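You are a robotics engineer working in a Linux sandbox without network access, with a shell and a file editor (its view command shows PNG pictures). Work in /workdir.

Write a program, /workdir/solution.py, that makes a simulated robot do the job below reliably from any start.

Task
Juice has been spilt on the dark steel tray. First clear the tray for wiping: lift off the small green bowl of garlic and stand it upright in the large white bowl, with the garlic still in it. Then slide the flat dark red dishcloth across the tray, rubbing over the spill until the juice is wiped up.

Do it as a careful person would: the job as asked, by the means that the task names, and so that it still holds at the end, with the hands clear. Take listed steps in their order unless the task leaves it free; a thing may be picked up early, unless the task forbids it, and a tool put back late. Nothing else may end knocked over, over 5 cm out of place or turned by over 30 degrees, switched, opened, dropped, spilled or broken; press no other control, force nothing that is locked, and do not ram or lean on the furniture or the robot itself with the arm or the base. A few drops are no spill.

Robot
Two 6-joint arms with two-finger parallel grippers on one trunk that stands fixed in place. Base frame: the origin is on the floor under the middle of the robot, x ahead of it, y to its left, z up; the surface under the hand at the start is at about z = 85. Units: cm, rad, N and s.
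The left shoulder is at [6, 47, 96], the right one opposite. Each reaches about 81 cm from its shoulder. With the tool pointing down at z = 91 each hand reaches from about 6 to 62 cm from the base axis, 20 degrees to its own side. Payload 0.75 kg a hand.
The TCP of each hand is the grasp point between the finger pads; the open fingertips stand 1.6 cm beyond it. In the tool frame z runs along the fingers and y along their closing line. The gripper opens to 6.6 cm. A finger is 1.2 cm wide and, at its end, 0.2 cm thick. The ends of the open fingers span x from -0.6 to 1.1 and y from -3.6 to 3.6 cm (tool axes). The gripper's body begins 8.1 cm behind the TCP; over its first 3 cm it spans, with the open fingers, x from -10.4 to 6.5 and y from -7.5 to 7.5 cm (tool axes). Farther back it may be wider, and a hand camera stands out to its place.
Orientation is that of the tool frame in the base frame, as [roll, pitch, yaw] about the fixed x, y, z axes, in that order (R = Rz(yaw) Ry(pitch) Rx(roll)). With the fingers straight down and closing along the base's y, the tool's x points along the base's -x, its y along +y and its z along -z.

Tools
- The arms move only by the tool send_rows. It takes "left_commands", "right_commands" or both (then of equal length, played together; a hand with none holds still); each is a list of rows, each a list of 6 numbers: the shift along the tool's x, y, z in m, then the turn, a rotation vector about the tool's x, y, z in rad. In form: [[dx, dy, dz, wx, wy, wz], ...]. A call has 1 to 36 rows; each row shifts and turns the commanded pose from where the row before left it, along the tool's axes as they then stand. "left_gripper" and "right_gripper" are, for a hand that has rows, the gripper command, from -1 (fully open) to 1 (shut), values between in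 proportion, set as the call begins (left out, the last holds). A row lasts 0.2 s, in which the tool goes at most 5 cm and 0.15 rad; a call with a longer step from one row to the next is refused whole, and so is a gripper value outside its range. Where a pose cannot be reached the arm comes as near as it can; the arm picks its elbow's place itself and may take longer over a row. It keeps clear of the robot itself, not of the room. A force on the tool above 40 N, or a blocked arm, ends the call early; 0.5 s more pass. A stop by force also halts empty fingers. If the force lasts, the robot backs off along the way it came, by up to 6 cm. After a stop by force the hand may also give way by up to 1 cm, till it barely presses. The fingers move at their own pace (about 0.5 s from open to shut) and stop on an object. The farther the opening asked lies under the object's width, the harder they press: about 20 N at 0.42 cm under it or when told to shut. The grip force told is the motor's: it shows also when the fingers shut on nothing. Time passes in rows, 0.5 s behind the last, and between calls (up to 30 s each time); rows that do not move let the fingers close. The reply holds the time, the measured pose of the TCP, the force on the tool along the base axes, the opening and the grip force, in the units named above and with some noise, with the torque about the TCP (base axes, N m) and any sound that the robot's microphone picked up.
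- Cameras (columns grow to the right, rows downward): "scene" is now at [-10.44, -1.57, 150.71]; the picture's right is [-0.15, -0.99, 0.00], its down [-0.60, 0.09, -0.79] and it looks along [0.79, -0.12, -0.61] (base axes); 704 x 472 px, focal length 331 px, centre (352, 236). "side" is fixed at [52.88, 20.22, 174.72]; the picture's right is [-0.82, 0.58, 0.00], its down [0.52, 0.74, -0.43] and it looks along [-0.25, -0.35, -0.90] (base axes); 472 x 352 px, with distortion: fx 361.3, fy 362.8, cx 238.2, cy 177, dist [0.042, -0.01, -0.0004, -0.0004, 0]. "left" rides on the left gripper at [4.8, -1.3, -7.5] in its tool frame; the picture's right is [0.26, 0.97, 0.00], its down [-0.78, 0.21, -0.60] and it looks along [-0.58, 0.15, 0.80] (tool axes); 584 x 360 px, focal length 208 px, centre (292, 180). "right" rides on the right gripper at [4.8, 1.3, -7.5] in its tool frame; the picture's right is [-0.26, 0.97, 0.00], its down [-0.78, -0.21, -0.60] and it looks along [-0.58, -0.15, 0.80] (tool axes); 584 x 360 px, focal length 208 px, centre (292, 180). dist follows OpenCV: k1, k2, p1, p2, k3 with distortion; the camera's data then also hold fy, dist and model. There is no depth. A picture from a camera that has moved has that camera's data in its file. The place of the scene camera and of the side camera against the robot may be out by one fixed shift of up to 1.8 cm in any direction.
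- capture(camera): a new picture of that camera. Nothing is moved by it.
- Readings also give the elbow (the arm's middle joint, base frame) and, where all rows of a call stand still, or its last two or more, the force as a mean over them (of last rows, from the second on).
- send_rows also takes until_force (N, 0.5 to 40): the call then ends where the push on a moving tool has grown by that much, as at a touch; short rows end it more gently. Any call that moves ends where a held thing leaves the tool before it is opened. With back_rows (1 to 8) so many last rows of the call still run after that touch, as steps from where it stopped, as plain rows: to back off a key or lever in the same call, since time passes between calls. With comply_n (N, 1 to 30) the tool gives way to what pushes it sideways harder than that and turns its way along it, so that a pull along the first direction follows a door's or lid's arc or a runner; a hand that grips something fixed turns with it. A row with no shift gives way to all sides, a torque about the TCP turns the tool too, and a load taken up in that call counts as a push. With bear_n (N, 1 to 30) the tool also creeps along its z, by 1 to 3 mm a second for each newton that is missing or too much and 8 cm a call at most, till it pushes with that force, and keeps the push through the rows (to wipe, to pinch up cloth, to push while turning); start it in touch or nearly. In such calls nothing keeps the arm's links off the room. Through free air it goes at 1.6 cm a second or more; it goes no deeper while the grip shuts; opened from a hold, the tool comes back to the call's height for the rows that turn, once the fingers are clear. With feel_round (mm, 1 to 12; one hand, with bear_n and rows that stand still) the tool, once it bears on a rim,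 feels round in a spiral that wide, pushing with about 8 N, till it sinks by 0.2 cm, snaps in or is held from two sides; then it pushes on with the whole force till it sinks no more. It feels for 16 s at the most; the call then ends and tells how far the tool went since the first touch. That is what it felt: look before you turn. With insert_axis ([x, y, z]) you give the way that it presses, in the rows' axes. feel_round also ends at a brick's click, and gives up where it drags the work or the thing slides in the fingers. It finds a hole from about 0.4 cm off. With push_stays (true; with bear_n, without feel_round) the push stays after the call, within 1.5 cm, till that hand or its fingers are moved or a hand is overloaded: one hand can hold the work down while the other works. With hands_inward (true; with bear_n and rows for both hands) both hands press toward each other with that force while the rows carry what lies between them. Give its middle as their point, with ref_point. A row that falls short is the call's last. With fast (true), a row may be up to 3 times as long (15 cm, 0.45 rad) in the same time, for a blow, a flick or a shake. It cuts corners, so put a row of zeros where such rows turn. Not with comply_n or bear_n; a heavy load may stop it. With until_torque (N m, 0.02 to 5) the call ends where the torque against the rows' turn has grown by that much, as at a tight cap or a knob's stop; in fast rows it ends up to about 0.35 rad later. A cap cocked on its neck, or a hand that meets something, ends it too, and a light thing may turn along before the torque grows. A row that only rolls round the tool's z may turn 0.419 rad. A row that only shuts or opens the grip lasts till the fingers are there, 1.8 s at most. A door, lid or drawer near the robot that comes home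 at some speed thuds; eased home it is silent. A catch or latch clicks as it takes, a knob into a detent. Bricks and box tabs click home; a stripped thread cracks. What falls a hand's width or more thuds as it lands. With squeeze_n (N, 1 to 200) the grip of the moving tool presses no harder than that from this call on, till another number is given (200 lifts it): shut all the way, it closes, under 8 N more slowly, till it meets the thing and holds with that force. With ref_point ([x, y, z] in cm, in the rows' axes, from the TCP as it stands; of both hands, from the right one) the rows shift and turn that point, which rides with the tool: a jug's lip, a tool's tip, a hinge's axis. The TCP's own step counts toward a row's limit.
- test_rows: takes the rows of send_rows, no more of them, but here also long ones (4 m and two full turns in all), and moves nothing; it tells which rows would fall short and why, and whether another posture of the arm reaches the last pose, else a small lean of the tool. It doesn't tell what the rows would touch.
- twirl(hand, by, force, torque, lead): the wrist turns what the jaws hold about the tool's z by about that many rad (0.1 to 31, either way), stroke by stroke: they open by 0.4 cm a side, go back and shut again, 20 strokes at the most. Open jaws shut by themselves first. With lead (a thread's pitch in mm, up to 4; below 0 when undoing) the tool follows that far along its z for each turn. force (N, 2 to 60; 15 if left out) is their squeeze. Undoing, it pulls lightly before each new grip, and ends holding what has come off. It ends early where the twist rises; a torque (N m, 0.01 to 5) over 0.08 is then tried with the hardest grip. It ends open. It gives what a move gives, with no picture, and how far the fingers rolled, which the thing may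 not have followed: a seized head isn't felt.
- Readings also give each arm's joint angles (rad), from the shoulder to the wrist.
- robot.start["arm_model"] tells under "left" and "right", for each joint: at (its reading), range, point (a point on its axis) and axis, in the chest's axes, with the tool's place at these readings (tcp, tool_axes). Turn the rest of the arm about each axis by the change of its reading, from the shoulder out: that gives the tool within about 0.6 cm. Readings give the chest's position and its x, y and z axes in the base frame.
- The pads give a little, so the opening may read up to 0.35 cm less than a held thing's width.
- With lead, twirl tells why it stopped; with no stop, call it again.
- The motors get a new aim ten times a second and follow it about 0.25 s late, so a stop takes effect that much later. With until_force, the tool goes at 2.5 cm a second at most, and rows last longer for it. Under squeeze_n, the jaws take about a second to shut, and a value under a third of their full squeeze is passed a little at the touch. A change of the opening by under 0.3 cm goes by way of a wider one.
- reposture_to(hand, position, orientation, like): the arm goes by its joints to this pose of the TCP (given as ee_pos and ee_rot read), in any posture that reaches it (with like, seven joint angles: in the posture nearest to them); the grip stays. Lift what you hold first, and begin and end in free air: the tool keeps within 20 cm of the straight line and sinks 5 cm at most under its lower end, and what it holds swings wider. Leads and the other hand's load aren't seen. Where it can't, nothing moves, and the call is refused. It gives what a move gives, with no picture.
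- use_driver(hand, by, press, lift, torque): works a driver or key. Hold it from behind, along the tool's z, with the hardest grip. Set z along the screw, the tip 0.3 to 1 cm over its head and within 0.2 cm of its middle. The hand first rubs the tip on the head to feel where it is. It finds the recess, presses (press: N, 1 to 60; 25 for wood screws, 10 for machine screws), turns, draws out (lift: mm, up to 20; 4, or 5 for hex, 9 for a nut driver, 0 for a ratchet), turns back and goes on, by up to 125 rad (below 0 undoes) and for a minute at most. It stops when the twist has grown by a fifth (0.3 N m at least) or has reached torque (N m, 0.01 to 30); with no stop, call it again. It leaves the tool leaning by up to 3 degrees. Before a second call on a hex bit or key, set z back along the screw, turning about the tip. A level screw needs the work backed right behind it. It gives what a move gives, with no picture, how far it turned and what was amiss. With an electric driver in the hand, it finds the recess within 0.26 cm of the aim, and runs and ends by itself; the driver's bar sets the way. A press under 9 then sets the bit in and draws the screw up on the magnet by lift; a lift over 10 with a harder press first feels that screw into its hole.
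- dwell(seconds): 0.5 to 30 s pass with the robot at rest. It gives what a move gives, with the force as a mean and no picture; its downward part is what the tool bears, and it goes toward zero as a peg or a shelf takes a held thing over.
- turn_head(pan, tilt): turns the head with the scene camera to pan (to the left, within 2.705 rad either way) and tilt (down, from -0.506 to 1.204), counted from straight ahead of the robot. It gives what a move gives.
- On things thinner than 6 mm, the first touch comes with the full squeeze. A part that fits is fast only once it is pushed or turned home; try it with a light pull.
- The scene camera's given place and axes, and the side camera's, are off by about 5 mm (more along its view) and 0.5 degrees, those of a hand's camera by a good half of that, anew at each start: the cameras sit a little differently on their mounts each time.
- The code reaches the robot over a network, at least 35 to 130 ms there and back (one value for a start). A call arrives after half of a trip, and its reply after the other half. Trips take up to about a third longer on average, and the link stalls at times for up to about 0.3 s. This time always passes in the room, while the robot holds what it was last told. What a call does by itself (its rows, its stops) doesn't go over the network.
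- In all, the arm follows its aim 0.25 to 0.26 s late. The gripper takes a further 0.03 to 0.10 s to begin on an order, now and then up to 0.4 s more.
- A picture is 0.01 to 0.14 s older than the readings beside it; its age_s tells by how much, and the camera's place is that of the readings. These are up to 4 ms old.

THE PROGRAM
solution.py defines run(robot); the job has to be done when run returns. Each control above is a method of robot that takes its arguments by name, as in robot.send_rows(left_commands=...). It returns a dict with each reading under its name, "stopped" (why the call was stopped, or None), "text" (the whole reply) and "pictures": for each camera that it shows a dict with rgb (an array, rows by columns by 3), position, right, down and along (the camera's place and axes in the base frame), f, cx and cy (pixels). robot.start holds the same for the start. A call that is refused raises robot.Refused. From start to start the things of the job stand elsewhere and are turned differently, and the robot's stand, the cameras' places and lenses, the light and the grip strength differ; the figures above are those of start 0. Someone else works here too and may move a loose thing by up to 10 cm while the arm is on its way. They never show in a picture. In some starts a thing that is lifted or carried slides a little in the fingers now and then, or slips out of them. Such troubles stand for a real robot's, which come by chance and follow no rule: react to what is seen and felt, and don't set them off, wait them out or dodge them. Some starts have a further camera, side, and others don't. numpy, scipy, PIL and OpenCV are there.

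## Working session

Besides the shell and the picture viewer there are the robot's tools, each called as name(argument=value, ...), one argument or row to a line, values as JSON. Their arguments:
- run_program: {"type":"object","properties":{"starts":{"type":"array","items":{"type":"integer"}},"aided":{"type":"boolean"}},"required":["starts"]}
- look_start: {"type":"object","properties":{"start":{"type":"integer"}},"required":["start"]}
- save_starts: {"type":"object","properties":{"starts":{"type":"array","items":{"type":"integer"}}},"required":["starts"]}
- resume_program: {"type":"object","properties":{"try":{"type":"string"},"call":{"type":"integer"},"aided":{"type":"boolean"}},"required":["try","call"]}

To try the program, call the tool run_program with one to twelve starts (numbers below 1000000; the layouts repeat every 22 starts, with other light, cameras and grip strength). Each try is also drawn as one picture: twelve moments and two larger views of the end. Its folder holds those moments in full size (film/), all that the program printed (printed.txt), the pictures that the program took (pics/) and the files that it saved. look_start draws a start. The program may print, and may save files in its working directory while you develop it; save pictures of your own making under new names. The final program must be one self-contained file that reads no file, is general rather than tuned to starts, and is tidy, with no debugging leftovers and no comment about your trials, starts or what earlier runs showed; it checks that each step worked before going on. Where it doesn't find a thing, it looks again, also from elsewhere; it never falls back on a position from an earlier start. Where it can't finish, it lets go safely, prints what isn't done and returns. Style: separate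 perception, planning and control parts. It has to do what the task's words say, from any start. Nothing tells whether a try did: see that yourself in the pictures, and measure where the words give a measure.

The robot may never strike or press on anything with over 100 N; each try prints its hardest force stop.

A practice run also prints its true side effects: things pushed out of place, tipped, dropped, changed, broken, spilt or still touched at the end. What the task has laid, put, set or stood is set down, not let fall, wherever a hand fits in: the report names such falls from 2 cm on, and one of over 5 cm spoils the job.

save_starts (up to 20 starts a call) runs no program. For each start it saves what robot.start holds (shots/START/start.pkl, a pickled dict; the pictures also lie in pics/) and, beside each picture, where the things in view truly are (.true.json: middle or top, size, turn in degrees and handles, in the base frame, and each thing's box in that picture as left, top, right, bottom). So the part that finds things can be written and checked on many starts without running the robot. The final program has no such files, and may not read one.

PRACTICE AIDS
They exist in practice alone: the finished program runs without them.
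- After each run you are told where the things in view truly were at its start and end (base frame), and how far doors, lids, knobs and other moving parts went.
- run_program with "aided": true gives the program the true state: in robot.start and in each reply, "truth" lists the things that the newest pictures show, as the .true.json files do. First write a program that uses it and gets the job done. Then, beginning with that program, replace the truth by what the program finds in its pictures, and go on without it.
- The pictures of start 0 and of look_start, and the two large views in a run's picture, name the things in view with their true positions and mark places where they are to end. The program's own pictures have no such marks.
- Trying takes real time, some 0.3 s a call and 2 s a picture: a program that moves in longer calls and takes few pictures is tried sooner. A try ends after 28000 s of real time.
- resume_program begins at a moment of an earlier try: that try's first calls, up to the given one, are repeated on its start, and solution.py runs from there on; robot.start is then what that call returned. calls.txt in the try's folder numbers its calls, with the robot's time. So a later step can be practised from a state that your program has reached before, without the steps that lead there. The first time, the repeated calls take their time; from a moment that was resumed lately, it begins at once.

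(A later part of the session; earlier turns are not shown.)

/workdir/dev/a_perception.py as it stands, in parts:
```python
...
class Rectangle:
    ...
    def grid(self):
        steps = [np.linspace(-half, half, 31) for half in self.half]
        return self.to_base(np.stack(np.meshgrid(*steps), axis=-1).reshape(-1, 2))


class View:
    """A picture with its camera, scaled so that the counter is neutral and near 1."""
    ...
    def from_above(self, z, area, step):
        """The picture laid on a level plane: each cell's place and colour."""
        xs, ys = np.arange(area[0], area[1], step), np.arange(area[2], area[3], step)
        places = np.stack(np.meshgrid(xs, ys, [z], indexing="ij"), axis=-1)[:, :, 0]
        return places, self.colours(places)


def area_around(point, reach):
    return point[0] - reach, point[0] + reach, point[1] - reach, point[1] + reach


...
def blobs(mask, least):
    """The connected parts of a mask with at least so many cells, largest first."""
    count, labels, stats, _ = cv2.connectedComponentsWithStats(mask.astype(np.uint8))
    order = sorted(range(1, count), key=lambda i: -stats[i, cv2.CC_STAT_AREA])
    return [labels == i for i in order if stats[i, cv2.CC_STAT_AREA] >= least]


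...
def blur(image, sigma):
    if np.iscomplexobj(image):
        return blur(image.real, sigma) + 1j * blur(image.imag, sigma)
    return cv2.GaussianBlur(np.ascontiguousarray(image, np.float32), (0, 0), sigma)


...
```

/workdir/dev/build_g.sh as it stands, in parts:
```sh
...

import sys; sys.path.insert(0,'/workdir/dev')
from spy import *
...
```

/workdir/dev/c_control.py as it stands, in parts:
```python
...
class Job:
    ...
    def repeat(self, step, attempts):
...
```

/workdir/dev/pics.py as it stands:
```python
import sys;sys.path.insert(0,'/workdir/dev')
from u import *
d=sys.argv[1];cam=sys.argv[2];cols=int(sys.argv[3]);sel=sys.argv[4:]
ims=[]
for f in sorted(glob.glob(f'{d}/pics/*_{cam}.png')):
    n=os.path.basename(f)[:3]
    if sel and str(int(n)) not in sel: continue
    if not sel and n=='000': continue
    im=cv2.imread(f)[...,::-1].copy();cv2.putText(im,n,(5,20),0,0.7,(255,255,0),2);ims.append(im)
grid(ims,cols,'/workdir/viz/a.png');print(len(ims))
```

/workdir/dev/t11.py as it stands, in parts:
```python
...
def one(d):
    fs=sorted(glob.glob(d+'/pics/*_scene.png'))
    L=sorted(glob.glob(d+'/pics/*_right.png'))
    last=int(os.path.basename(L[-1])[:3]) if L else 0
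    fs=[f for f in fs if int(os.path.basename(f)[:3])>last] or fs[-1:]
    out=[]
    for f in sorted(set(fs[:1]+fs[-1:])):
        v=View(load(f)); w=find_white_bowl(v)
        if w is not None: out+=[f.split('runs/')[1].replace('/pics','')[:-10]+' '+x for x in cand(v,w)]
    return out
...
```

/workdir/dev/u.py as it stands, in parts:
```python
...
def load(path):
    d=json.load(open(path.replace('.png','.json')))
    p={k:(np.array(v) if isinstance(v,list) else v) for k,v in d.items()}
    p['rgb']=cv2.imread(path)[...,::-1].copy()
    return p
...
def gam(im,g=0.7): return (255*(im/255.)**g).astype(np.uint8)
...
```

resume_program(
  try="017_start5",
  call=69,
)

```text
start 5: the program ran to its end; ended at 296 s after 147 calls; force stops 0; side effects: something was spilt; picture: runs/032_start5/film.png
truly, at the start (base frame, cm): green bowl middle [56.5, 5.1, 88.0], turned -90.0 degrees; mince bowl top [46.1, -29.6, 85.7], turned -73.0 degrees; dark red dishcloth middle [41.7, 1.8, 86.0], its own corners [[35.6, 8.2, 85.7], [35.5, -4.2, 85.7], [36.0, -4.5, 86.3], [35.9, 8.0, 86.3]], 52% lying open; crescent key middle [31.8, 72.4, 117.3], slid to -0.0 (shut 0.0, open 0.3); round middle key middle [33.1, 73.1, 117.3], slid to -0.0 (shut 0.0, open 0.3); pulse key middle [34.4, 73.8, 117.3], slid to -0.0 (shut 0.0, open 0.3); teal chopper motor middle [31.2, 72.1, 108.3], turned -152.0 degrees; teal chopper lid middle [33.1, 73.1, 99.2], turned -66.0 degrees; steel chopper bowl middle [33.1, 73.1, 91.6], turned -66.0 degrees; white chopper spindle middle [33.1, 73.1, 93.1], turned -90.0 degrees; large white bowl middle [46.1, -29.6, 89.3], turned -73.0 degrees; cooker less key middle [35.3, 42.8, 91.0], slid to -0.0 (shut 0.0, open 0.2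); cooker more key middle [35.3, 39.7, 91.0], slid to -0.0 (shut 0.0, open 0.2); steel stock pot middle [55.5, 47.4, 100.5], turned -90.0 degrees; cooker power key middle [35.3, 36.4, 91.0], slid to -0.0 (shut 0.0, open 0.2); black induction cooker middle [50.7, 47.3, 88.0], turned -90.0 degrees
truly, at the end (base frame, cm): green bowl middle [47.0, -28.5, 88.3], turned -91.0 degrees; mince bowl top [46.0, -29.7, 85.7], turned -71.0 degrees; dark red dishcloth middle [41.7, 1.8, 86.0], its own corners [[35.6, 8.2, 85.7], [35.5, -4.2, 85.7], [36.0, -4.5, 86.3], [35.9, 8.0, 86.3]], 52% lying open; cooker more key middle [35.3, 39.7, 91.0], slid to -0.0 (shut 0.0, open 0.2); cooker less key middle [35.3, 42.8, 91.0], slid to -0.0 (shut 0.0, open 0.2); cooker power key middle [35.3, 36.4, 91.0], slid to -0.0 (shut 0.0, open 0.2); brown bowl middle [29.5, -50.5, 87.6], turned -90.0 degrees; crescent key middle [31.8, 72.4, 117.3], slid to -0.0 (shut 0.0, open 0.3); teal chopper motor middle [31.2, 72.1, 108.3], turned -152.0 degrees; round middle key middle [33.1, 73.1, 117.3], slid to -0.0 (shut 0.0, open 0.3); pulse key middle [34.4, 73.8, 117.3], slid to -0.0 (shut 0.0, open 0.3); large white bowl middle [46.0, -29.7, 89.3], turned -71.0 degrees; teal chopper lid middle [33.1, 73.1, 99.2], turned -66.0 degrees; steel stock pot middle [55.5, 47.4, 100.5], turned -90.0 degrees; black induction cooker middle [50.7, 47.3, 88.0], turned -90.0 degrees; soup spoon middle [36.0, -62.0, 85.9], turned -2.0 degrees
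truly, parts that move: crescent key slides from 0 (shut) to 3 (open) mm: -0 at the start, -0 to -0 on the way, -0 at the end; round middle key slides from 0 (shut) to 3 (open) mm: -0 at the start, -0 to -0 on the way, -0 at the end; pulse key slides from 0 (shut) to 3 (open) mm: -0 at the start, -0 to -0 on the way, -0 at the end; cooker less key slides from 0 (shut) to 2 (open) mm: -0 at the start, -0 to -0 on the way, -0 at the end; cooker more key slides from 0 (shut) to 2 (open) mm: -0 at the start, -0 to -0 on the way, -0 at the end; cooker power key slides from 0 (shut) to 2 (open) mm: -0 at the start, -0 to -0 on the way, -0 at the end; top right drawer unit drawer slides from 0 (shut) to 495 (open) mm: 0 at the start, 0 to 0 on the way, 0 at the end
left [array([46.6, -9.5, 85.8])]
```

```bash
cd /workdir && cp dev/final_v2.py solution.py; grep -E "^[A-Za-z]|strays" runs/032_start5/log.txt | cut -c1-160
```

```text
SEEN [(53.6, -10.9), (46.7, -9.5)] [40.2  2.9] [48.8 14.5]
FAILED [46.7 -9.5 85.8] 30 the clove is no longer where it was
SEEN [(53.6, -11.0), (46.6, -9.5)] [40.2  2.8] [48.8 14.5]
FAILED [46.6 -9.5 85.8] 30 the clove is no longer where it was
SEEN [(53.6, -10.9), (46.7, -9.5)] [40.2  2.8] [48.8 14.5]
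FAILED [46.7 -9.5 85.8] 30 the clove is no longer where it was
SEEN [(53.6, -10.9), (46.6, -9.5)] [40.2  2.8] [48.8 14.5]
FAILED [46.6 -9.5 85.8] 20 the clove is no longer where it was
SEEN [(53.6, -10.9), (46.6, -9.5)] [40.2  2.8] [48.8 14.5]
FAILED [46.6 -9.5 85.8] 20 the clove is no longer where it was
SEEN [(53.6, -10.9), (46.7, -9.5)] [40.2  2.8] [48.8 14.5]
NOPOSE Pose(position=array([46.13, -9.39, 87.3 ]), axes=array([[-0.91,  0.25,  0.33],
SEEN [(53.7, -10.9), (46.6, -9.5)] [40.2  2.8] [48.8 14.5]
FAILED [46.6 -9.5 85.8] 20 the clove is no longer where it was
SEEN [(53.6, -10.9), (46.7, -9.5)] [40.2  2.8] [48.8 14.5]
FAILED [46.7 -9.5 85.8] 30 the clove is no longer where it was
 * strays [ 53.64 -10.95  85.8 ] [46.69 -9.51 85.8 ]
Looking afresh: the clove is no longer where it was.
 * strays [ 53.63 -10.95  85.8 ] [46.7 -9.5 85.8]
Looking afresh: the clove is no longer where it was.
 * strays [ 53.63 -10.91  85.8 ] [46.69 -9.51 85.8 ]
Looking afresh: the clove is no longer where it was.
 * strays [ 53.63 -10.91  85.8 ] [46.7 -9.5 85.8]
 * strays [46.6 -9.5 85.8]
left [array([46.6, -9.5, 85.8])]
```

```bash
cd /workdir && cat > dev/lg.sh <<'E'
#!/bin/bash
sed -E 's/ t [0-9.]+//; s/ q4 [0-9.]+//; s/F \[[^,]*, [^,]*, ([^]]*)\]/Fz \1/' runs/$1/log.txt | cut -c1-${2:-100} | tail -n +2 | grep -v "capture"
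E
chmod +x dev/lg.sh; dev/lg.sh 032_start5 | head -8; dev/lg.sh 032_start5 | tail -28; F=$(ls runs/032_start5/pics | grep right.png | sed 's/_right.png//' | sed 's/^0*//'); echo $F; python3 dev/pics.py runs/032_start5 right 3 $(echo $F | cut -d' ' -f1-3)
```

```text
1 r 8 [21.65, -39.76, 112.14] Fz -9.9 w 1.89 0.1 
SEEN [(53.6, -10.9), (46.7, -9.5)] [40.2  2.9] [48.8 14.5]
4 r 14 [41.6, -8.08, 94.82] Fz 6.4 w 3.8 0.2 
 * miss [ 0.9 -1.5 -0. ] [-1.08 -1.22  0.62]
6 r 5 [44.84, -10.45, 90.57] Fz 5.5 w 3.8 0.0 
 * miss [ 0.01 -0.09 -0.  ] [-0.03 -0.08  0.02]
8 r 3 [46.03, -10.77, 88.29] Fz 5.7 w 3.8 0.0 
9 r 14 [46.7, -10.98, 86.91] Fz 8.2 w 3.76 0.0 
 * miss [ 0.1 -0.1 -0. ] [-0.11 -0.06  0.06]
121 r 3 [53.43, -12.07, 88.47] Fz 6.1 w 3.8 0.2 
122 r 14 [54.15, -12.33, 86.91] Fz 8.1 w 3.76 0.0 
 * miss [ 0.59 -0.14  0.  ] [-0.52  0.07  0.3 ]
124 r 2 [54.45, -12.19, 86.93] Fz 2.7 w 3.78 0.0 
 * miss [ 0.27 -0.32  0.  ] [-0.31 -0.21  0.18]
126 r 2 [54.51, -12.19, 86.91] Fz 8.7 w 3.78 0.1 
 * miss [ 0.2  -0.33  0.  ] [-0.26 -0.24  0.15]
128 r 2 [54.56, -12.2, 86.9] Fz 9.0 w 3.78 0.0 
 * miss [ 0.13 -0.28 -0.  ] [-0.19 -0.22  0.11]
130 r 1 [55.01, -13.22, 86.97] Fz -1.6 w 3.8 0.1 
131 r 1 [55.11, -13.18, 87.18] Fz 0.8 w 2.21 0.0 
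132 r 1 [55.12, -13.18, 87.19] Fz -1.2 w 1.81 0.1 
133 r 1 [55.08, -13.27, 87.26] Fz -2.3 w 1.41 0.0 
134 r 1 [55.14, -13.23, 87.32] Fz -1.3 w 1.11 0.2 
135 r 1 [55.14, -13.23, 87.32] Fz 2.1 w 0.69 1.6 
136 r 1 [55.14, -13.23, 87.31] Fz 2.2 w 0.69 1.4 
137 r 6 [51.06, -11.8, 92.83] Fz -9.6 w 0.69 2.2 
139 r 4 [47.69, -9.77, 102.23] Fz -8.6 w 0.69 1.4 
140 r 10 [44.67, -27.99, 102.37] Fz 6.4 w 0.69 2.2 
 * look Rim[ 47.17 -28.73  90.65] n[ 0.01 -0.01  1.  ] s0.81 lean 10.00
 * look Rim[ 47.34 -28.9   90.7 ] n[-0. -0.  1.] s0.82 lean 10.00
143 r 13 [46.9, -29.06, 90.56] Fz 6.1 w 0.69 1.8 
144 r 2 [46.91, -29.09, 90.53] Fz -1.7 w 2.79 0.1 
145 r 8 [45.93, -29.53, 97.79] Fz -9.6 w 2.79 0.0 
146 r 18 [21.54, -39.57, 115.27] Fz 9.4 w 2.79 0.1 
 * strays [46.6 -9.5 85.8]
left [array([46.6, -9.5, 85.8])]
83 88 91 94 102 105 108 111 118 121 124 131 133 137 144 146 150 157 159 163 169 171 175 181 183 186 193 195 198 205 207 210 217 219 222 224 226 229 238 241 242
3
```

View /workdir/viz/a.png

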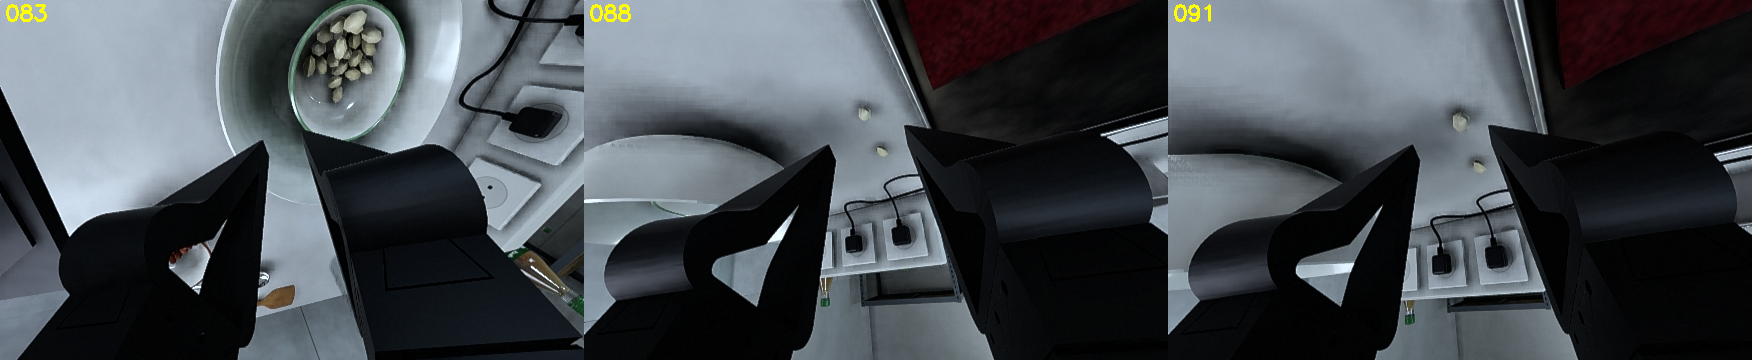

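```bash
cd /workdir && dev/lg.sh 032_start5 | sed -n 8,34p; python3 - <<'E'
import sys;sys.path.insert(0,'/workdir/dev')
from u import *
from a_perception import *
np.set_printoptions(precision=2,suppress=True,linewidth=200)
ims=[]
for n in (94,111,124,137):
    v=View(load(f'/workdir/runs/032_start5/pics/{n:03d}_right.png'))
    P,C=v.from_above(85.9,area_around((47.5,-11),8),0.2)
    r,g,b=np.moveaxis(blur(C,1.0),-1,0)
    cream = np.clip(g-b,-.1,.12)+0.025*b; c=cream-blur(cream,12.)
    ims+=[cv2.resize(x,None,fx=2.6,fy=2.6,interpolation=0) for x in (gam(np.clip(C*200,0,255)),np.repeat(np.clip(c*2500,0,255).astype(np.uint8)[...,None],3,2))]
    for s in blobs(c>0.025,10): print(n,P[s].mean(0),s.sum()*.04,C[s].mean(0),c[s].max(),np.percentile(b[s],[20,50]))
grid(ims,8,'/workdir/viz/a.png')
E
```

```text
9 r 14 [46.7, -10.98, 86.91] Fz 8.2 w 3.76 0.0 
 * miss [ 6.83 -1.48  0.  ] [-6.06  0.25  3.47]
FAILED [46.7 -9.5 85.8] 30 the clove is no longer where it was
11 r 6 [42.57, -10.3, 91.96] Fz -9.2 w 3.8 0.1 
12 r 7 [40.82, -9.39, 99.75] Fz -9.0 w 3.8 0.0 
13 r 13 [21.45, -39.27, 114.8] Fz 8.5 w 3.8 0.0 
SEEN [(53.6, -11.0), (46.6, -9.5)] [40.2  2.8] [48.8 14.5]
15 r 14 [41.57, -7.52, 96.92] Fz 7.0 w 3.8 0.0 
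 * miss [ 1.01 -1.49 -0.  ] [-1.17 -1.19  0.68]
17 r 7 [44.89, -10.46, 90.52] Fz 6.6 w 3.8 0.0 
 * miss [-0.03 -0.12  0.  ] [ 0.   -0.12 -0.  ]
19 r 2 [45.97, -10.82, 88.39] Fz 5.6 w 3.8 0.3 
20 r 14 [46.64, -11.01, 86.93] Fz 8.0 w 3.76 0.1 
 * miss [ 0.8 -0.1  0. ] [-0.7   0.1   0.39]
22 r 3 [46.95, -10.85, 86.94] Fz 4.9 w 3.78 0.0 
 * miss [ 6.72 -1.64 -0.  ] [-6.02  0.07  3.41]
FAILED [46.6 -9.5 85.8] 30 the clove is no longer where it was
24 r 6 [43.2, -10.25, 92.11] Fz -8.5 w 3.8 0.1 
25 r 7 [41.45, -9.36, 99.79] Fz -10.0 w 3.8 0.1 
26 r 13 [21.41, -39.34, 114.9] Fz 9.5 w 3.8 0.2 
SEEN [(53.6, -10.9), (46.7, -9.5)] [40.2  2.8] [48.8 14.5]
28 r 14 [41.62, -7.9, 96.89] Fz 6.3 w 3.8 0.0 
 * miss [ 0.91 -1.49 -0.  ] [-1.09 -1.21  0.63]
30 r 7 [44.86, -10.13, 90.66] Fz 6.8 w 3.8 0.0 
 * miss [ 0.09 -0.11 -0.  ] [-0.1  -0.09  0.06]
32 r 3 [46.24, -10.76, 88.36] Fz 6.5 w 3.8 0.1 
33 r 14 [46.92, -11.01, 86.92] Fz 8.5 w 3.78 0.0 
94 [ 53.8  -12.52  85.9 ] 3.84 [0.89 0.87 0.76] 0.10212509 [0.67 0.81]
94 [ 47.53 -11.12  85.9 ] 1.76 [0.54 0.54 0.48] 0.07467506 [0.38 0.51]
111 [ 53.9  -12.52  85.9 ] 3.7600000000000002 [0.89 0.87 0.75] 0.098265156 [0.64 0.81]
111 [ 47.64 -11.12  85.9 ] 1.6400000000000001 [0.53 0.52 0.46] 0.075050235 [0.38 0.49]
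111 [47.34 -6.47 85.9 ] 1.12 [0.72 0.71 0.68] 0.03432465 [0.55 0.58]
124 [ 53.84 -12.51  85.9 ] 3.92 [0.88 0.86 0.76] 0.10024524 [0.65 0.81]
124 [ 47.56 -11.09  85.9 ] 1.68 [0.53 0.52 0.46] 0.07821292 [0.37 0.51]
137 [ 54.18 -12.6   85.9 ] 3.12 [0.8  0.78 0.67] 0.10425272 [0.57 0.68]
137 [ 47.64 -11.16  85.9 ] 1.44 [0.56 0.55 0.48] 0.07843591 [0.4  0.47]
137 [45.16 -6.23 85.9 ] 1.24 [0.87 0.86 0.82] 0.053851463 [0.57 0.68]
```

View /workdir/viz/a.png

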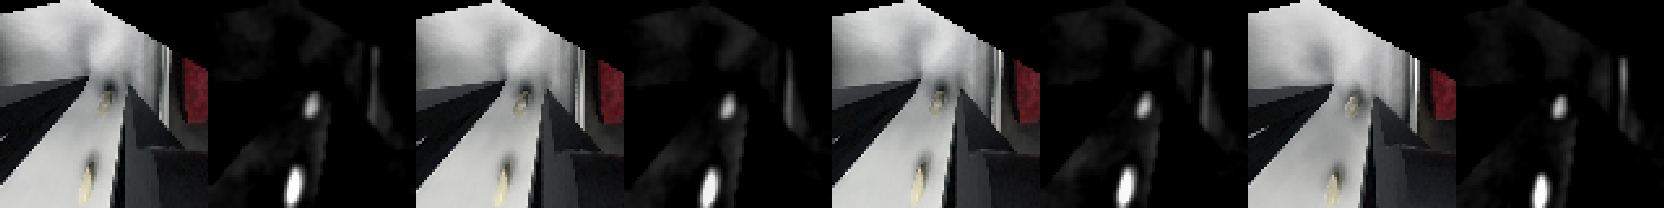

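```bash
cd /workdir; md5sum solution.py dev/final_v2.py; wc -l dev/a_perception.py dev/b_planning.py dev/c_control.py; ls runs | tail -15; cat dev/a_perception.py
```

```text
b2899e8fbb0480ed8f8aca8ee3931450  solution.py
b2899e8fbb0480ed8f8aca8ee3931450  dev/final_v2.py
  373 dev/a_perception.py
  329 dev/b_planning.py
  564 dev/c_control.py
 1266 total
023_start1018
023_start1019
023_start1020
023_start1021
023_start1022
023_start1023
024_start1021
025_start1021
026_start1021
027_start6
028_start5
029_start1021
030_start1021
031_start1021
032_start5
"""Clear the garlic bowl off the tray into the white bowl, then wipe up the juice.

Lengths are in cm and angles in rad, in the robot's base frame unless noted.
"""
from dataclasses import dataclass

import cv2
import numpy as np
from scipy.optimize import least_squares
from scipy.spatial.transform import Rotation

UP = np.array([0.0, 0.0, 1.0])

# Measures of the counter and of the things on it.
COUNTER_Z = 85.0
WORK_AREA = (14.0, 80.0, -62.0, 48.0)       # x from, x to, y from, y to
BOWL_AREA = (16.0, 70.0, -62.0, 20.0)       # where the right arm could set a bowl down
CLOVE_AREA = (20.0, 72.0, -42.0, 32.0)      # where garlic that falls from the bowl may roll to
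TRAY_HALF = np.array([16.25, 19.25])
TRAY_FLOOR_Z = COUNTER_Z + 0.4
TRAY_RIM_Z = COUNTER_Z + 1.6
CLOTH_SIDE = 12.5
CLOTH_TOP_Z = TRAY_FLOOR_Z + 0.9
GREEN_RADIUS = 5.45                         # inner edge of the rim
GREEN_HEIGHT = 5.3
GREEN_RIM_Z = TRAY_FLOOR_Z + GREEN_HEIGHT
WHITE_RADIUS = 10.3
WHITE_PROFILE = ((8.6, WHITE_RADIUS), (6.5, 9.95), (4.5, 9.2), (3.5, 8.6), (2.5, 7.8), (1.0, 5.9))
WHITE_RIM_Z = COUNTER_Z + 8.6
WHITE_FLOOR_Z = COUNTER_Z + 0.7
CLOVE_Z = COUNTER_Z + 0.8                   # the middle of one that lies on the counter or the tray
JUICE_CELL = 0.25
LEANING = 0.17                              # a smaller tilt of the green bowl counts as upright
TIPPED = 0.9


def unit(vector):
    return vector / np.linalg.norm(vector)


def at_height(point, z):
    return np.array([point[0], point[1], z], float)


def angle_between(a, b):
    return float(np.arccos(np.clip(unit(a) @ unit(b), -1.0, 1.0)))


def gap_2d(a, b):
    return float(np.linalg.norm(np.asarray(a)[:2] - np.asarray(b)[:2]))


def turn_3d(rotation_vector):
    return Rotation.from_rotvec(rotation_vector).as_matrix()


def turn_2d(angle):
    return np.array([[np.cos(angle), -np.sin(angle)], [np.sin(angle), np.cos(angle)]])


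# --------------------------------------------------------------------------
# Perception
# --------------------------------------------------------------------------

@dataclass
class Rim:
    """A bowl's rim: a circle in space."""
    centre: np.ndarray
    normal: np.ndarray
    support: float = 0.0        # share of the circle that the picture confirms

    def spokes(self, count):
        """Unit vectors all round, in the rim's plane."""
        first = unit(np.cross(self.normal, np.eye(3)[np.argmin(np.abs(self.normal))]))
        angles = np.linspace(0.0, 2 * np.pi, count, endpoint=False)[:, None]
        return np.cos(angles) * first + np.sin(angles) * np.cross(self.normal, first)

    @property
    def tilt(self):
        return angle_between(self.normal, UP)

    @property
    def foot(self):
        """The middle of the green bowl's underside."""
        return self.centre - GREEN_HEIGHT * self.normal


@dataclass
class Rectangle:
    centre: np.ndarray
    half: np.ndarray
    yaw: float

    def to_local(self, points):
        return (np.asarray(points)[..., :2] - self.centre) @ turn_2d(self.yaw)

    def to_base(self, points):
        return np.asarray(points) @ turn_2d(self.yaw).T + self.centre

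    def contains(self, points, margin=0.0):
        return np.all(np.abs(self.to_local(points)) <= self.half - margin, axis=-1)

    def grid(self):
        steps = [np.linspace(-half, half, 31) for half in self.half]
        return self.to_base(np.stack(np.meshgrid(*steps), axis=-1).reshape(-1, 2))


class View:
    """A picture with its camera, scaled so that the counter is neutral and near 1."""

    def __init__(self, picture, shift=(0.0, 0.0, 0.0)):
        self.origin = np.asarray(picture["position"], float) + shift
        self.axes = np.column_stack([picture[key] for key in ("right", "down", "along")])
        self.focal = float(picture["f"])
        self.middle = np.array([picture["cx"], picture["cy"]], float) - 0.5
        rgb = np.asarray(picture["rgb"], np.float32)
        low, high = rgb.min(axis=2), rgb.max(axis=2)
        pale = (low >= np.percentile(low, 85)) & (low > 0.6 * high)
        white = np.median(rgb[pale], axis=0) if pale.sum() > 100 else np.full(3, 200.0)
        self.rgb = (rgb / np.maximum(white, 60.0)).astype(np.float32)

    def turn_about(self, pivot, rotation):
        self.origin = pivot + rotation @ (self.origin - pivot)
        self.axes = rotation @ self.axes

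    def project(self, points):
        local = (points - self.origin) @ self.axes
        return self.middle + self.focal * local[..., :2] / np.maximum(local[..., 2:], 1e-2)

    def colours(self, points):
        """The colour seen toward each of a grid of points; black outside the picture."""
        pixels = np.clip(self.project(points), -9.0, 9999.0).astype(np.float32)
        return cv2.remap(self.rgb, pixels[..., 0], pixels[..., 1], cv2.INTER_LINEAR)

    def from_above(self, z, area, step):
        """The picture laid on a level plane: each cell's place and colour."""
        xs, ys = np.arange(area[0], area[1], step), np.arange(area[2], area[3], step)
        places = np.stack(np.meshgrid(xs, ys, [z], indexing="ij"), axis=-1)[:, :, 0]
        return places, self.colours(places)


def area_around(point, reach):
    return point[0] - reach, point[0] + reach, point[1] - reach, point[1] + reach


def greenness(rgb):
    red, green, blue = np.moveaxis(rgb, -1, 0)
    return (green - np.maximum(red, blue)) / (green + 0.15)


def blobs(mask, least):
    """The connected parts of a mask with at least so many cells, largest first."""
    count, labels, stats, _ = cv2.connectedComponentsWithStats(mask.astype(np.uint8))
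    order = sorted(range(1, count), key=lambda i: -stats[i, cv2.CC_STAT_AREA])
    return [labels == i for i in order if stats[i, cv2.CC_STAT_AREA] >= least]


def green_edge_rays(view, rim, spokes=120):
    """Sight lines to where the bowl's white inside first turns green, going outward."""
    radii = np.arange(1.0, 1.9 * GREEN_RADIUS, 0.04)
    points = rim.centre + rim.spokes(spokes)[:, None] * radii[:, None]
    colours = view.colours(points)
    green, light = greenness(colours), colours[..., 1]
    rays = []
    for spoke in range(spokes):
        hits = np.flatnonzero(green[spoke] > 0.07)
        if len(hits) == 0 or hits[0] < 15 or light[spoke, hits[0] - 15:hits[0]].max() < 0.25:
            continue
        first = hits[0]
        half = 0.5 * green[spoke, first:first + 10].max()
        edge = first - 5 + np.argmax(green[spoke, first - 5:first + 10] >= half)
        rays.append(unit(points[spoke, edge] - view.origin))
    return np.array(rays).reshape(-1, 3), spokes


def fit_green_rim(view, guess, height_doubt, tilt_doubt):
    """Fit the green bowl's rim near a guess, held to its height and tilt by their doubts."""
    across, along = guess.spokes(4)[:2]

    def rim_of(x):
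        return Rim(guess.centre + x[0] * across + x[1] * along + x[2] * guess.normal,
                   unit(guess.normal + x[3] * across + x[4] * along))

    def misses(x, rays):
        rim = rim_of(x)
        depth = (rim.centre - view.origin) @ rim.normal / (rays @ rim.normal)
        return np.linalg.norm(view.origin + depth[:, None] * rays - rim.centre, axis=1) - GREEN_RADIUS

    def cost(x, rays, scale):
        miss = misses(x, rays) / scale
        robust = np.sign(miss) * np.sqrt(np.log1p(miss ** 2))
        return np.concatenate([robust, [x[2] / height_doubt], x[3:] / tilt_doubt])

    x = np.zeros(5)
    for scale in (1.5, 0.6, 0.3, 0.25):
        rays, spokes = green_edge_rays(view, rim_of(x))
        if len(rays) < 0.2 * spokes:
            return None
        x = least_squares(cost, x, args=(rays, scale), max_nfev=40).x
    rim = rim_of(x)
    rim.support = np.sum(np.abs(misses(x, rays)) < 0.35) / spokes
    return rim if rim.support >= 0.2 else None


def fit_resting_rim(view, guess, height_doubt, tilt_doubt):
    """Fit the rim of a bowl that may lean on something; the tilt's doubt is for one that does not."""
    rim = fit_green_rim(view, guess, height_doubt, 0.3)
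    if rim is None or rim.tilt > LEANING:
        return rim
    return fit_green_rim(view, Rim(rim.centre, UP), height_doubt, tilt_doubt)


def find_green_bowl(view, white):
    """Seek a green rim round a white inside at each green patch, and within the white bowl."""
    step = 0.25
    places, colours = view.from_above(GREEN_RIM_Z, WORK_AREA, step)
    guesses = [at_height(white.centre, GREEN_RIM_Z)]
    for blob in blobs(greenness(colours) > 0.1, 3.0 / step ** 2)[:6]:
        patch = places[blob].mean(axis=0)
        guesses += [patch + offset * unit(at_height(patch - view.origin, 0.0)) for offset in (5.5, 2.5)]
    found = []
    for guess in guesses:
        rim = fit_resting_rim(view, Rim(guess, UP), 0.01, 0.001)
        if rim is not None and rim.tilt < TIPPED:
            inside = view.colours(rim.centre + 0.7 * GREEN_RADIUS * rim.spokes(24)[None])
            if np.median(inside.min(axis=-1)) > 0.2:
                found.append(rim)
    return max(found, key=lambda rim: rim.support - 0.1 * rim.tilt, default=None)


def shows_garlic(view, rim):
    """Whether a close view finds cream-coloured cloves over much of the bowl's white floor."""
    points = rim.foot + 1.2 * rim.normal + rim.spokes(36)[:, None] * np.linspace(0.5, 3.0, 8)[:, None]
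    red, _, blue = np.moveaxis(view.colours(points), -1, 0)
    log("garlic", float(np.mean((red > 0.15) & (red > 1.12 * blue))))
    return np.mean((red > 0.15) & (red > 1.12 * blue)) > 0.2


def find_cloves(view, z, area):
    """The middles of small cream-coloured spots at that height, which stand out from what is round them."""
    step = 0.2
    places, colours = view.from_above(z, area, step)
    red, green, blue = np.moveaxis(blur(colours, 1.0), -1, 0)
    cream = np.clip(green - blue, -0.1, 0.12) + 0.025 * blue
    mask = (cream - blur(cream, 12.0) > 0.033) & (blue > 0.3) & (red > 0.96 * green) & (red < 1.1 * green)
    disc = cv2.getStructuringElement(cv2.MORPH_ELLIPSE, (5, 5))     # wider than the glints on the tray's edge
    spots = blobs(cv2.morphologyEx(mask.astype(np.uint8), cv2.MORPH_OPEN, disc), 1.0 / step ** 2)
    return [places[spot].mean(axis=0) for spot in spots if spot.sum() < 12.0 / step ** 2]


def find_stray_cloves(view, white):
    """Cloves on the tray or the counter; what is seen in or against the white bowl is left out."""
    def is_against_bowl(clove):
        ray = (clove - view.origin) / (clove[2] - view.origin[2])
        return any(gap_2d(clove + (COUNTER_Z + height - clove[2]) * ray, white.centre) < radius + 1.0
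                   for height, radius in WHITE_PROFILE)

    return [clove for clove in find_cloves(view, CLOVE_Z, CLOVE_AREA) if not is_against_bowl(clove)]


def find_white_bowl(view, area=BOWL_AREA, least=0.25):
    """Search the area for pale edges that follow the white bowl's rim and outline."""
    step, border = 0.2, 18.0
    wide = np.add(area, (-border, border, -border, border))
    places, colours = view.from_above(WHITE_RIM_Z, wide, step)
    pale = ((colours.min(axis=2) > 0.27) & (greenness(colours) < 0.06)).astype(np.float32)
    grey = blur(colours.mean(axis=2), 0.8)
    slope = (cv2.Sobel(grey, cv2.CV_32F, 0, 1) + 1j * cv2.Sobel(grey, cv2.CV_32F, 1, 0)) / 8
    slope -= blur(slope, 2.0)                   # soft shadows are no edges
    edges = cv2.erode(pale, np.ones((5, 5))) * slope ** 2 / (np.abs(slope) ** 2 + 0.005 ** 2)
    edges = blur(edges, 1.2) - 0.5 * blur(edges, 6.0)
    paleness = cv2.blur(pale, (60, 60))

    # Places in the plane are complex numbers here, and edge directions doubled angles.
    outward = np.exp(2j * np.pi * np.arange(60) / 60)
    camera = complex(*view.origin[:2])

    def look_up(image, points):
        rows = np.clip(np.rint((points.real - wide[0]) / step).astype(int), 0, image.shape[0] - 1)
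        columns = np.clip(np.rint((points.imag - wide[2]) / step).astype(int), 0, image.shape[1] - 1)
        return image[rows, columns]

    def best_in(box, spacing):
        centres = (np.arange(box[0], box[1], spacing)[:, None]
                   + 1j * np.arange(box[2], box[3], spacing)).reshape(-1, 1)
        centres = centres[look_up(paleness, centres[:, 0]) > 0.25]
        if len(centres) == 0:
            return 0.0, (0.0, 0.0, 0.0)
        rim = outline = None
        for height, radius in WHITE_PROFILE:
            scale = (view.origin[2] - WHITE_RIM_Z) / (view.origin[2] - COUNTER_Z - height)
            ring = camera + scale * (centres + radius * outward - camera)
            if rim is None:
                rim = outline = ring
            outline = np.where(((ring - outline) / outward).real > 0, ring, outline)
        agreement = (look_up(edges, rim) + look_up(edges, outline)) / outward ** 2
        scores = agreement.real.mean(axis=1) / 2
        centre = centres[np.argmax(scores), 0]
        return float(scores.max()), (centre.real, centre.imag, WHITE_RIM_Z)

    _, coarse = best_in(area, 0.5)
    score, centre = best_in(area_around(coarse, 0.8), 0.1)
    return Rim(np.array(centre), UP, score) if score >= least else None


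def blur(image, sigma):
    if np.iscomplexobj(image):
        return blur(image.real, sigma) + 1j * blur(image.imag, sigma)
    return cv2.GaussianBlur(np.ascontiguousarray(image, np.float32), (0, 0), sigma)


def correlate(image, kernel):
    return cv2.filter2D(image.astype(np.float32), -1, kernel.astype(np.float32),
                        borderType=cv2.BORDER_CONSTANT)


def find_tray(view):
    """Match a dark rectangle of the tray's size that has a bright edge and pale counter round it."""
    step = 0.3
    places, colours = view.from_above(TRAY_RIM_Z, WORK_AREA, step)
    light = np.clip(colours.min(axis=2) / 0.7, 0.0, 1.0)
    lines = cv2.morphologyEx(light, cv2.MORPH_TOPHAT, np.ones((7, 7)))
    span = np.arange(-95, 96) * step
    offsets = np.stack(np.meshgrid(span, span, indexing="ij"), axis=-1)

    def match(yaw):
        depth = np.min(TRAY_HALF - np.abs(offsets @ turn_2d(yaw)), axis=-1)
        inner, outer = (depth > 0.8) & (depth < 3.0), (depth < 0.5) & (depth > -1.8)
        edge = np.abs(depth - 0.2) < 0.35
        score = correlate(light, outer / outer.sum() - inner / inner.sum())
        score += correlate(lines, edge / edge.sum())
        peak = np.unravel_index(np.argmax(score), score.shape)
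        return score[peak], yaw, peak

    coarse = max(match(yaw) for yaw in np.radians(np.arange(-90, 90, 3)))
    score, yaw, peak = max(match(coarse[1] + turn) for turn in np.radians(np.arange(-2, 3)))
    return Rectangle(places[peak][:2], TRAY_HALF, yaw) if score > 0.3 else None


def cloth_mask(colours):
    red, green, blue = np.moveaxis(colours, -1, 0)
    return (red > 0.07) & (red > 2.2 * np.maximum(green, blue) + 0.01)


def find_cloth(view, area=WORK_AREA):
    """The rectangle round the largest dark red patch, if that is a good part of the cloth."""
    step = 0.2
    places, colours = view.from_above(CLOTH_TOP_Z, area, step)
    mask = cloth_mask(blur(colours, 1.0)).astype(np.uint8)
    patches = blobs(cv2.morphologyEx(mask, cv2.MORPH_OPEN, np.ones((5, 5))), 0.4 * (CLOTH_SIDE / step) ** 2)
    if not patches:
        return None
    centre, size, degrees = cv2.minAreaRect(places[patches[0]][:, :2].astype(np.float32))
    if degrees > 45:
        size, degrees = size[::-1], degrees - 90
    return Rectangle(np.array(centre), np.array(size) / 2, np.radians(degrees))


def shows_cloth_at(view, point):
    _, colours = view.from_above(CLOTH_TOP_Z, area_around(point, 2.5), 0.25)
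    log("cloth share", float(cloth_mask(blur(colours, 1.0)).mean()))
    return cloth_mask(blur(colours, 1.0)).mean() > 0.25


def find_juice(view, tray):
    """Places (x, y), one per cell of JUICE_CELL, where the tray's floor shows juice; None if it is dry."""
    places, colours = view.from_above(TRAY_FLOOR_Z, area_around(tray.centre, 26.0), JUICE_CELL)
    colours = blur(colours, 1.0)
    red, green, blue = np.moveaxis(colours, -1, 0)
    near_cloth = cv2.dilate(cloth_mask(colours).astype(np.uint8), np.ones((7, 7))) > 0
    orange = (red - 1.45 * blue > 0.07) & (green > 1.1 * blue)
    patches = blobs(orange & ~near_cloth & tray.contains(places, 1.0), 4)
    return np.concatenate([places[patch][:, :2] for patch in patches]) if patches else None
```

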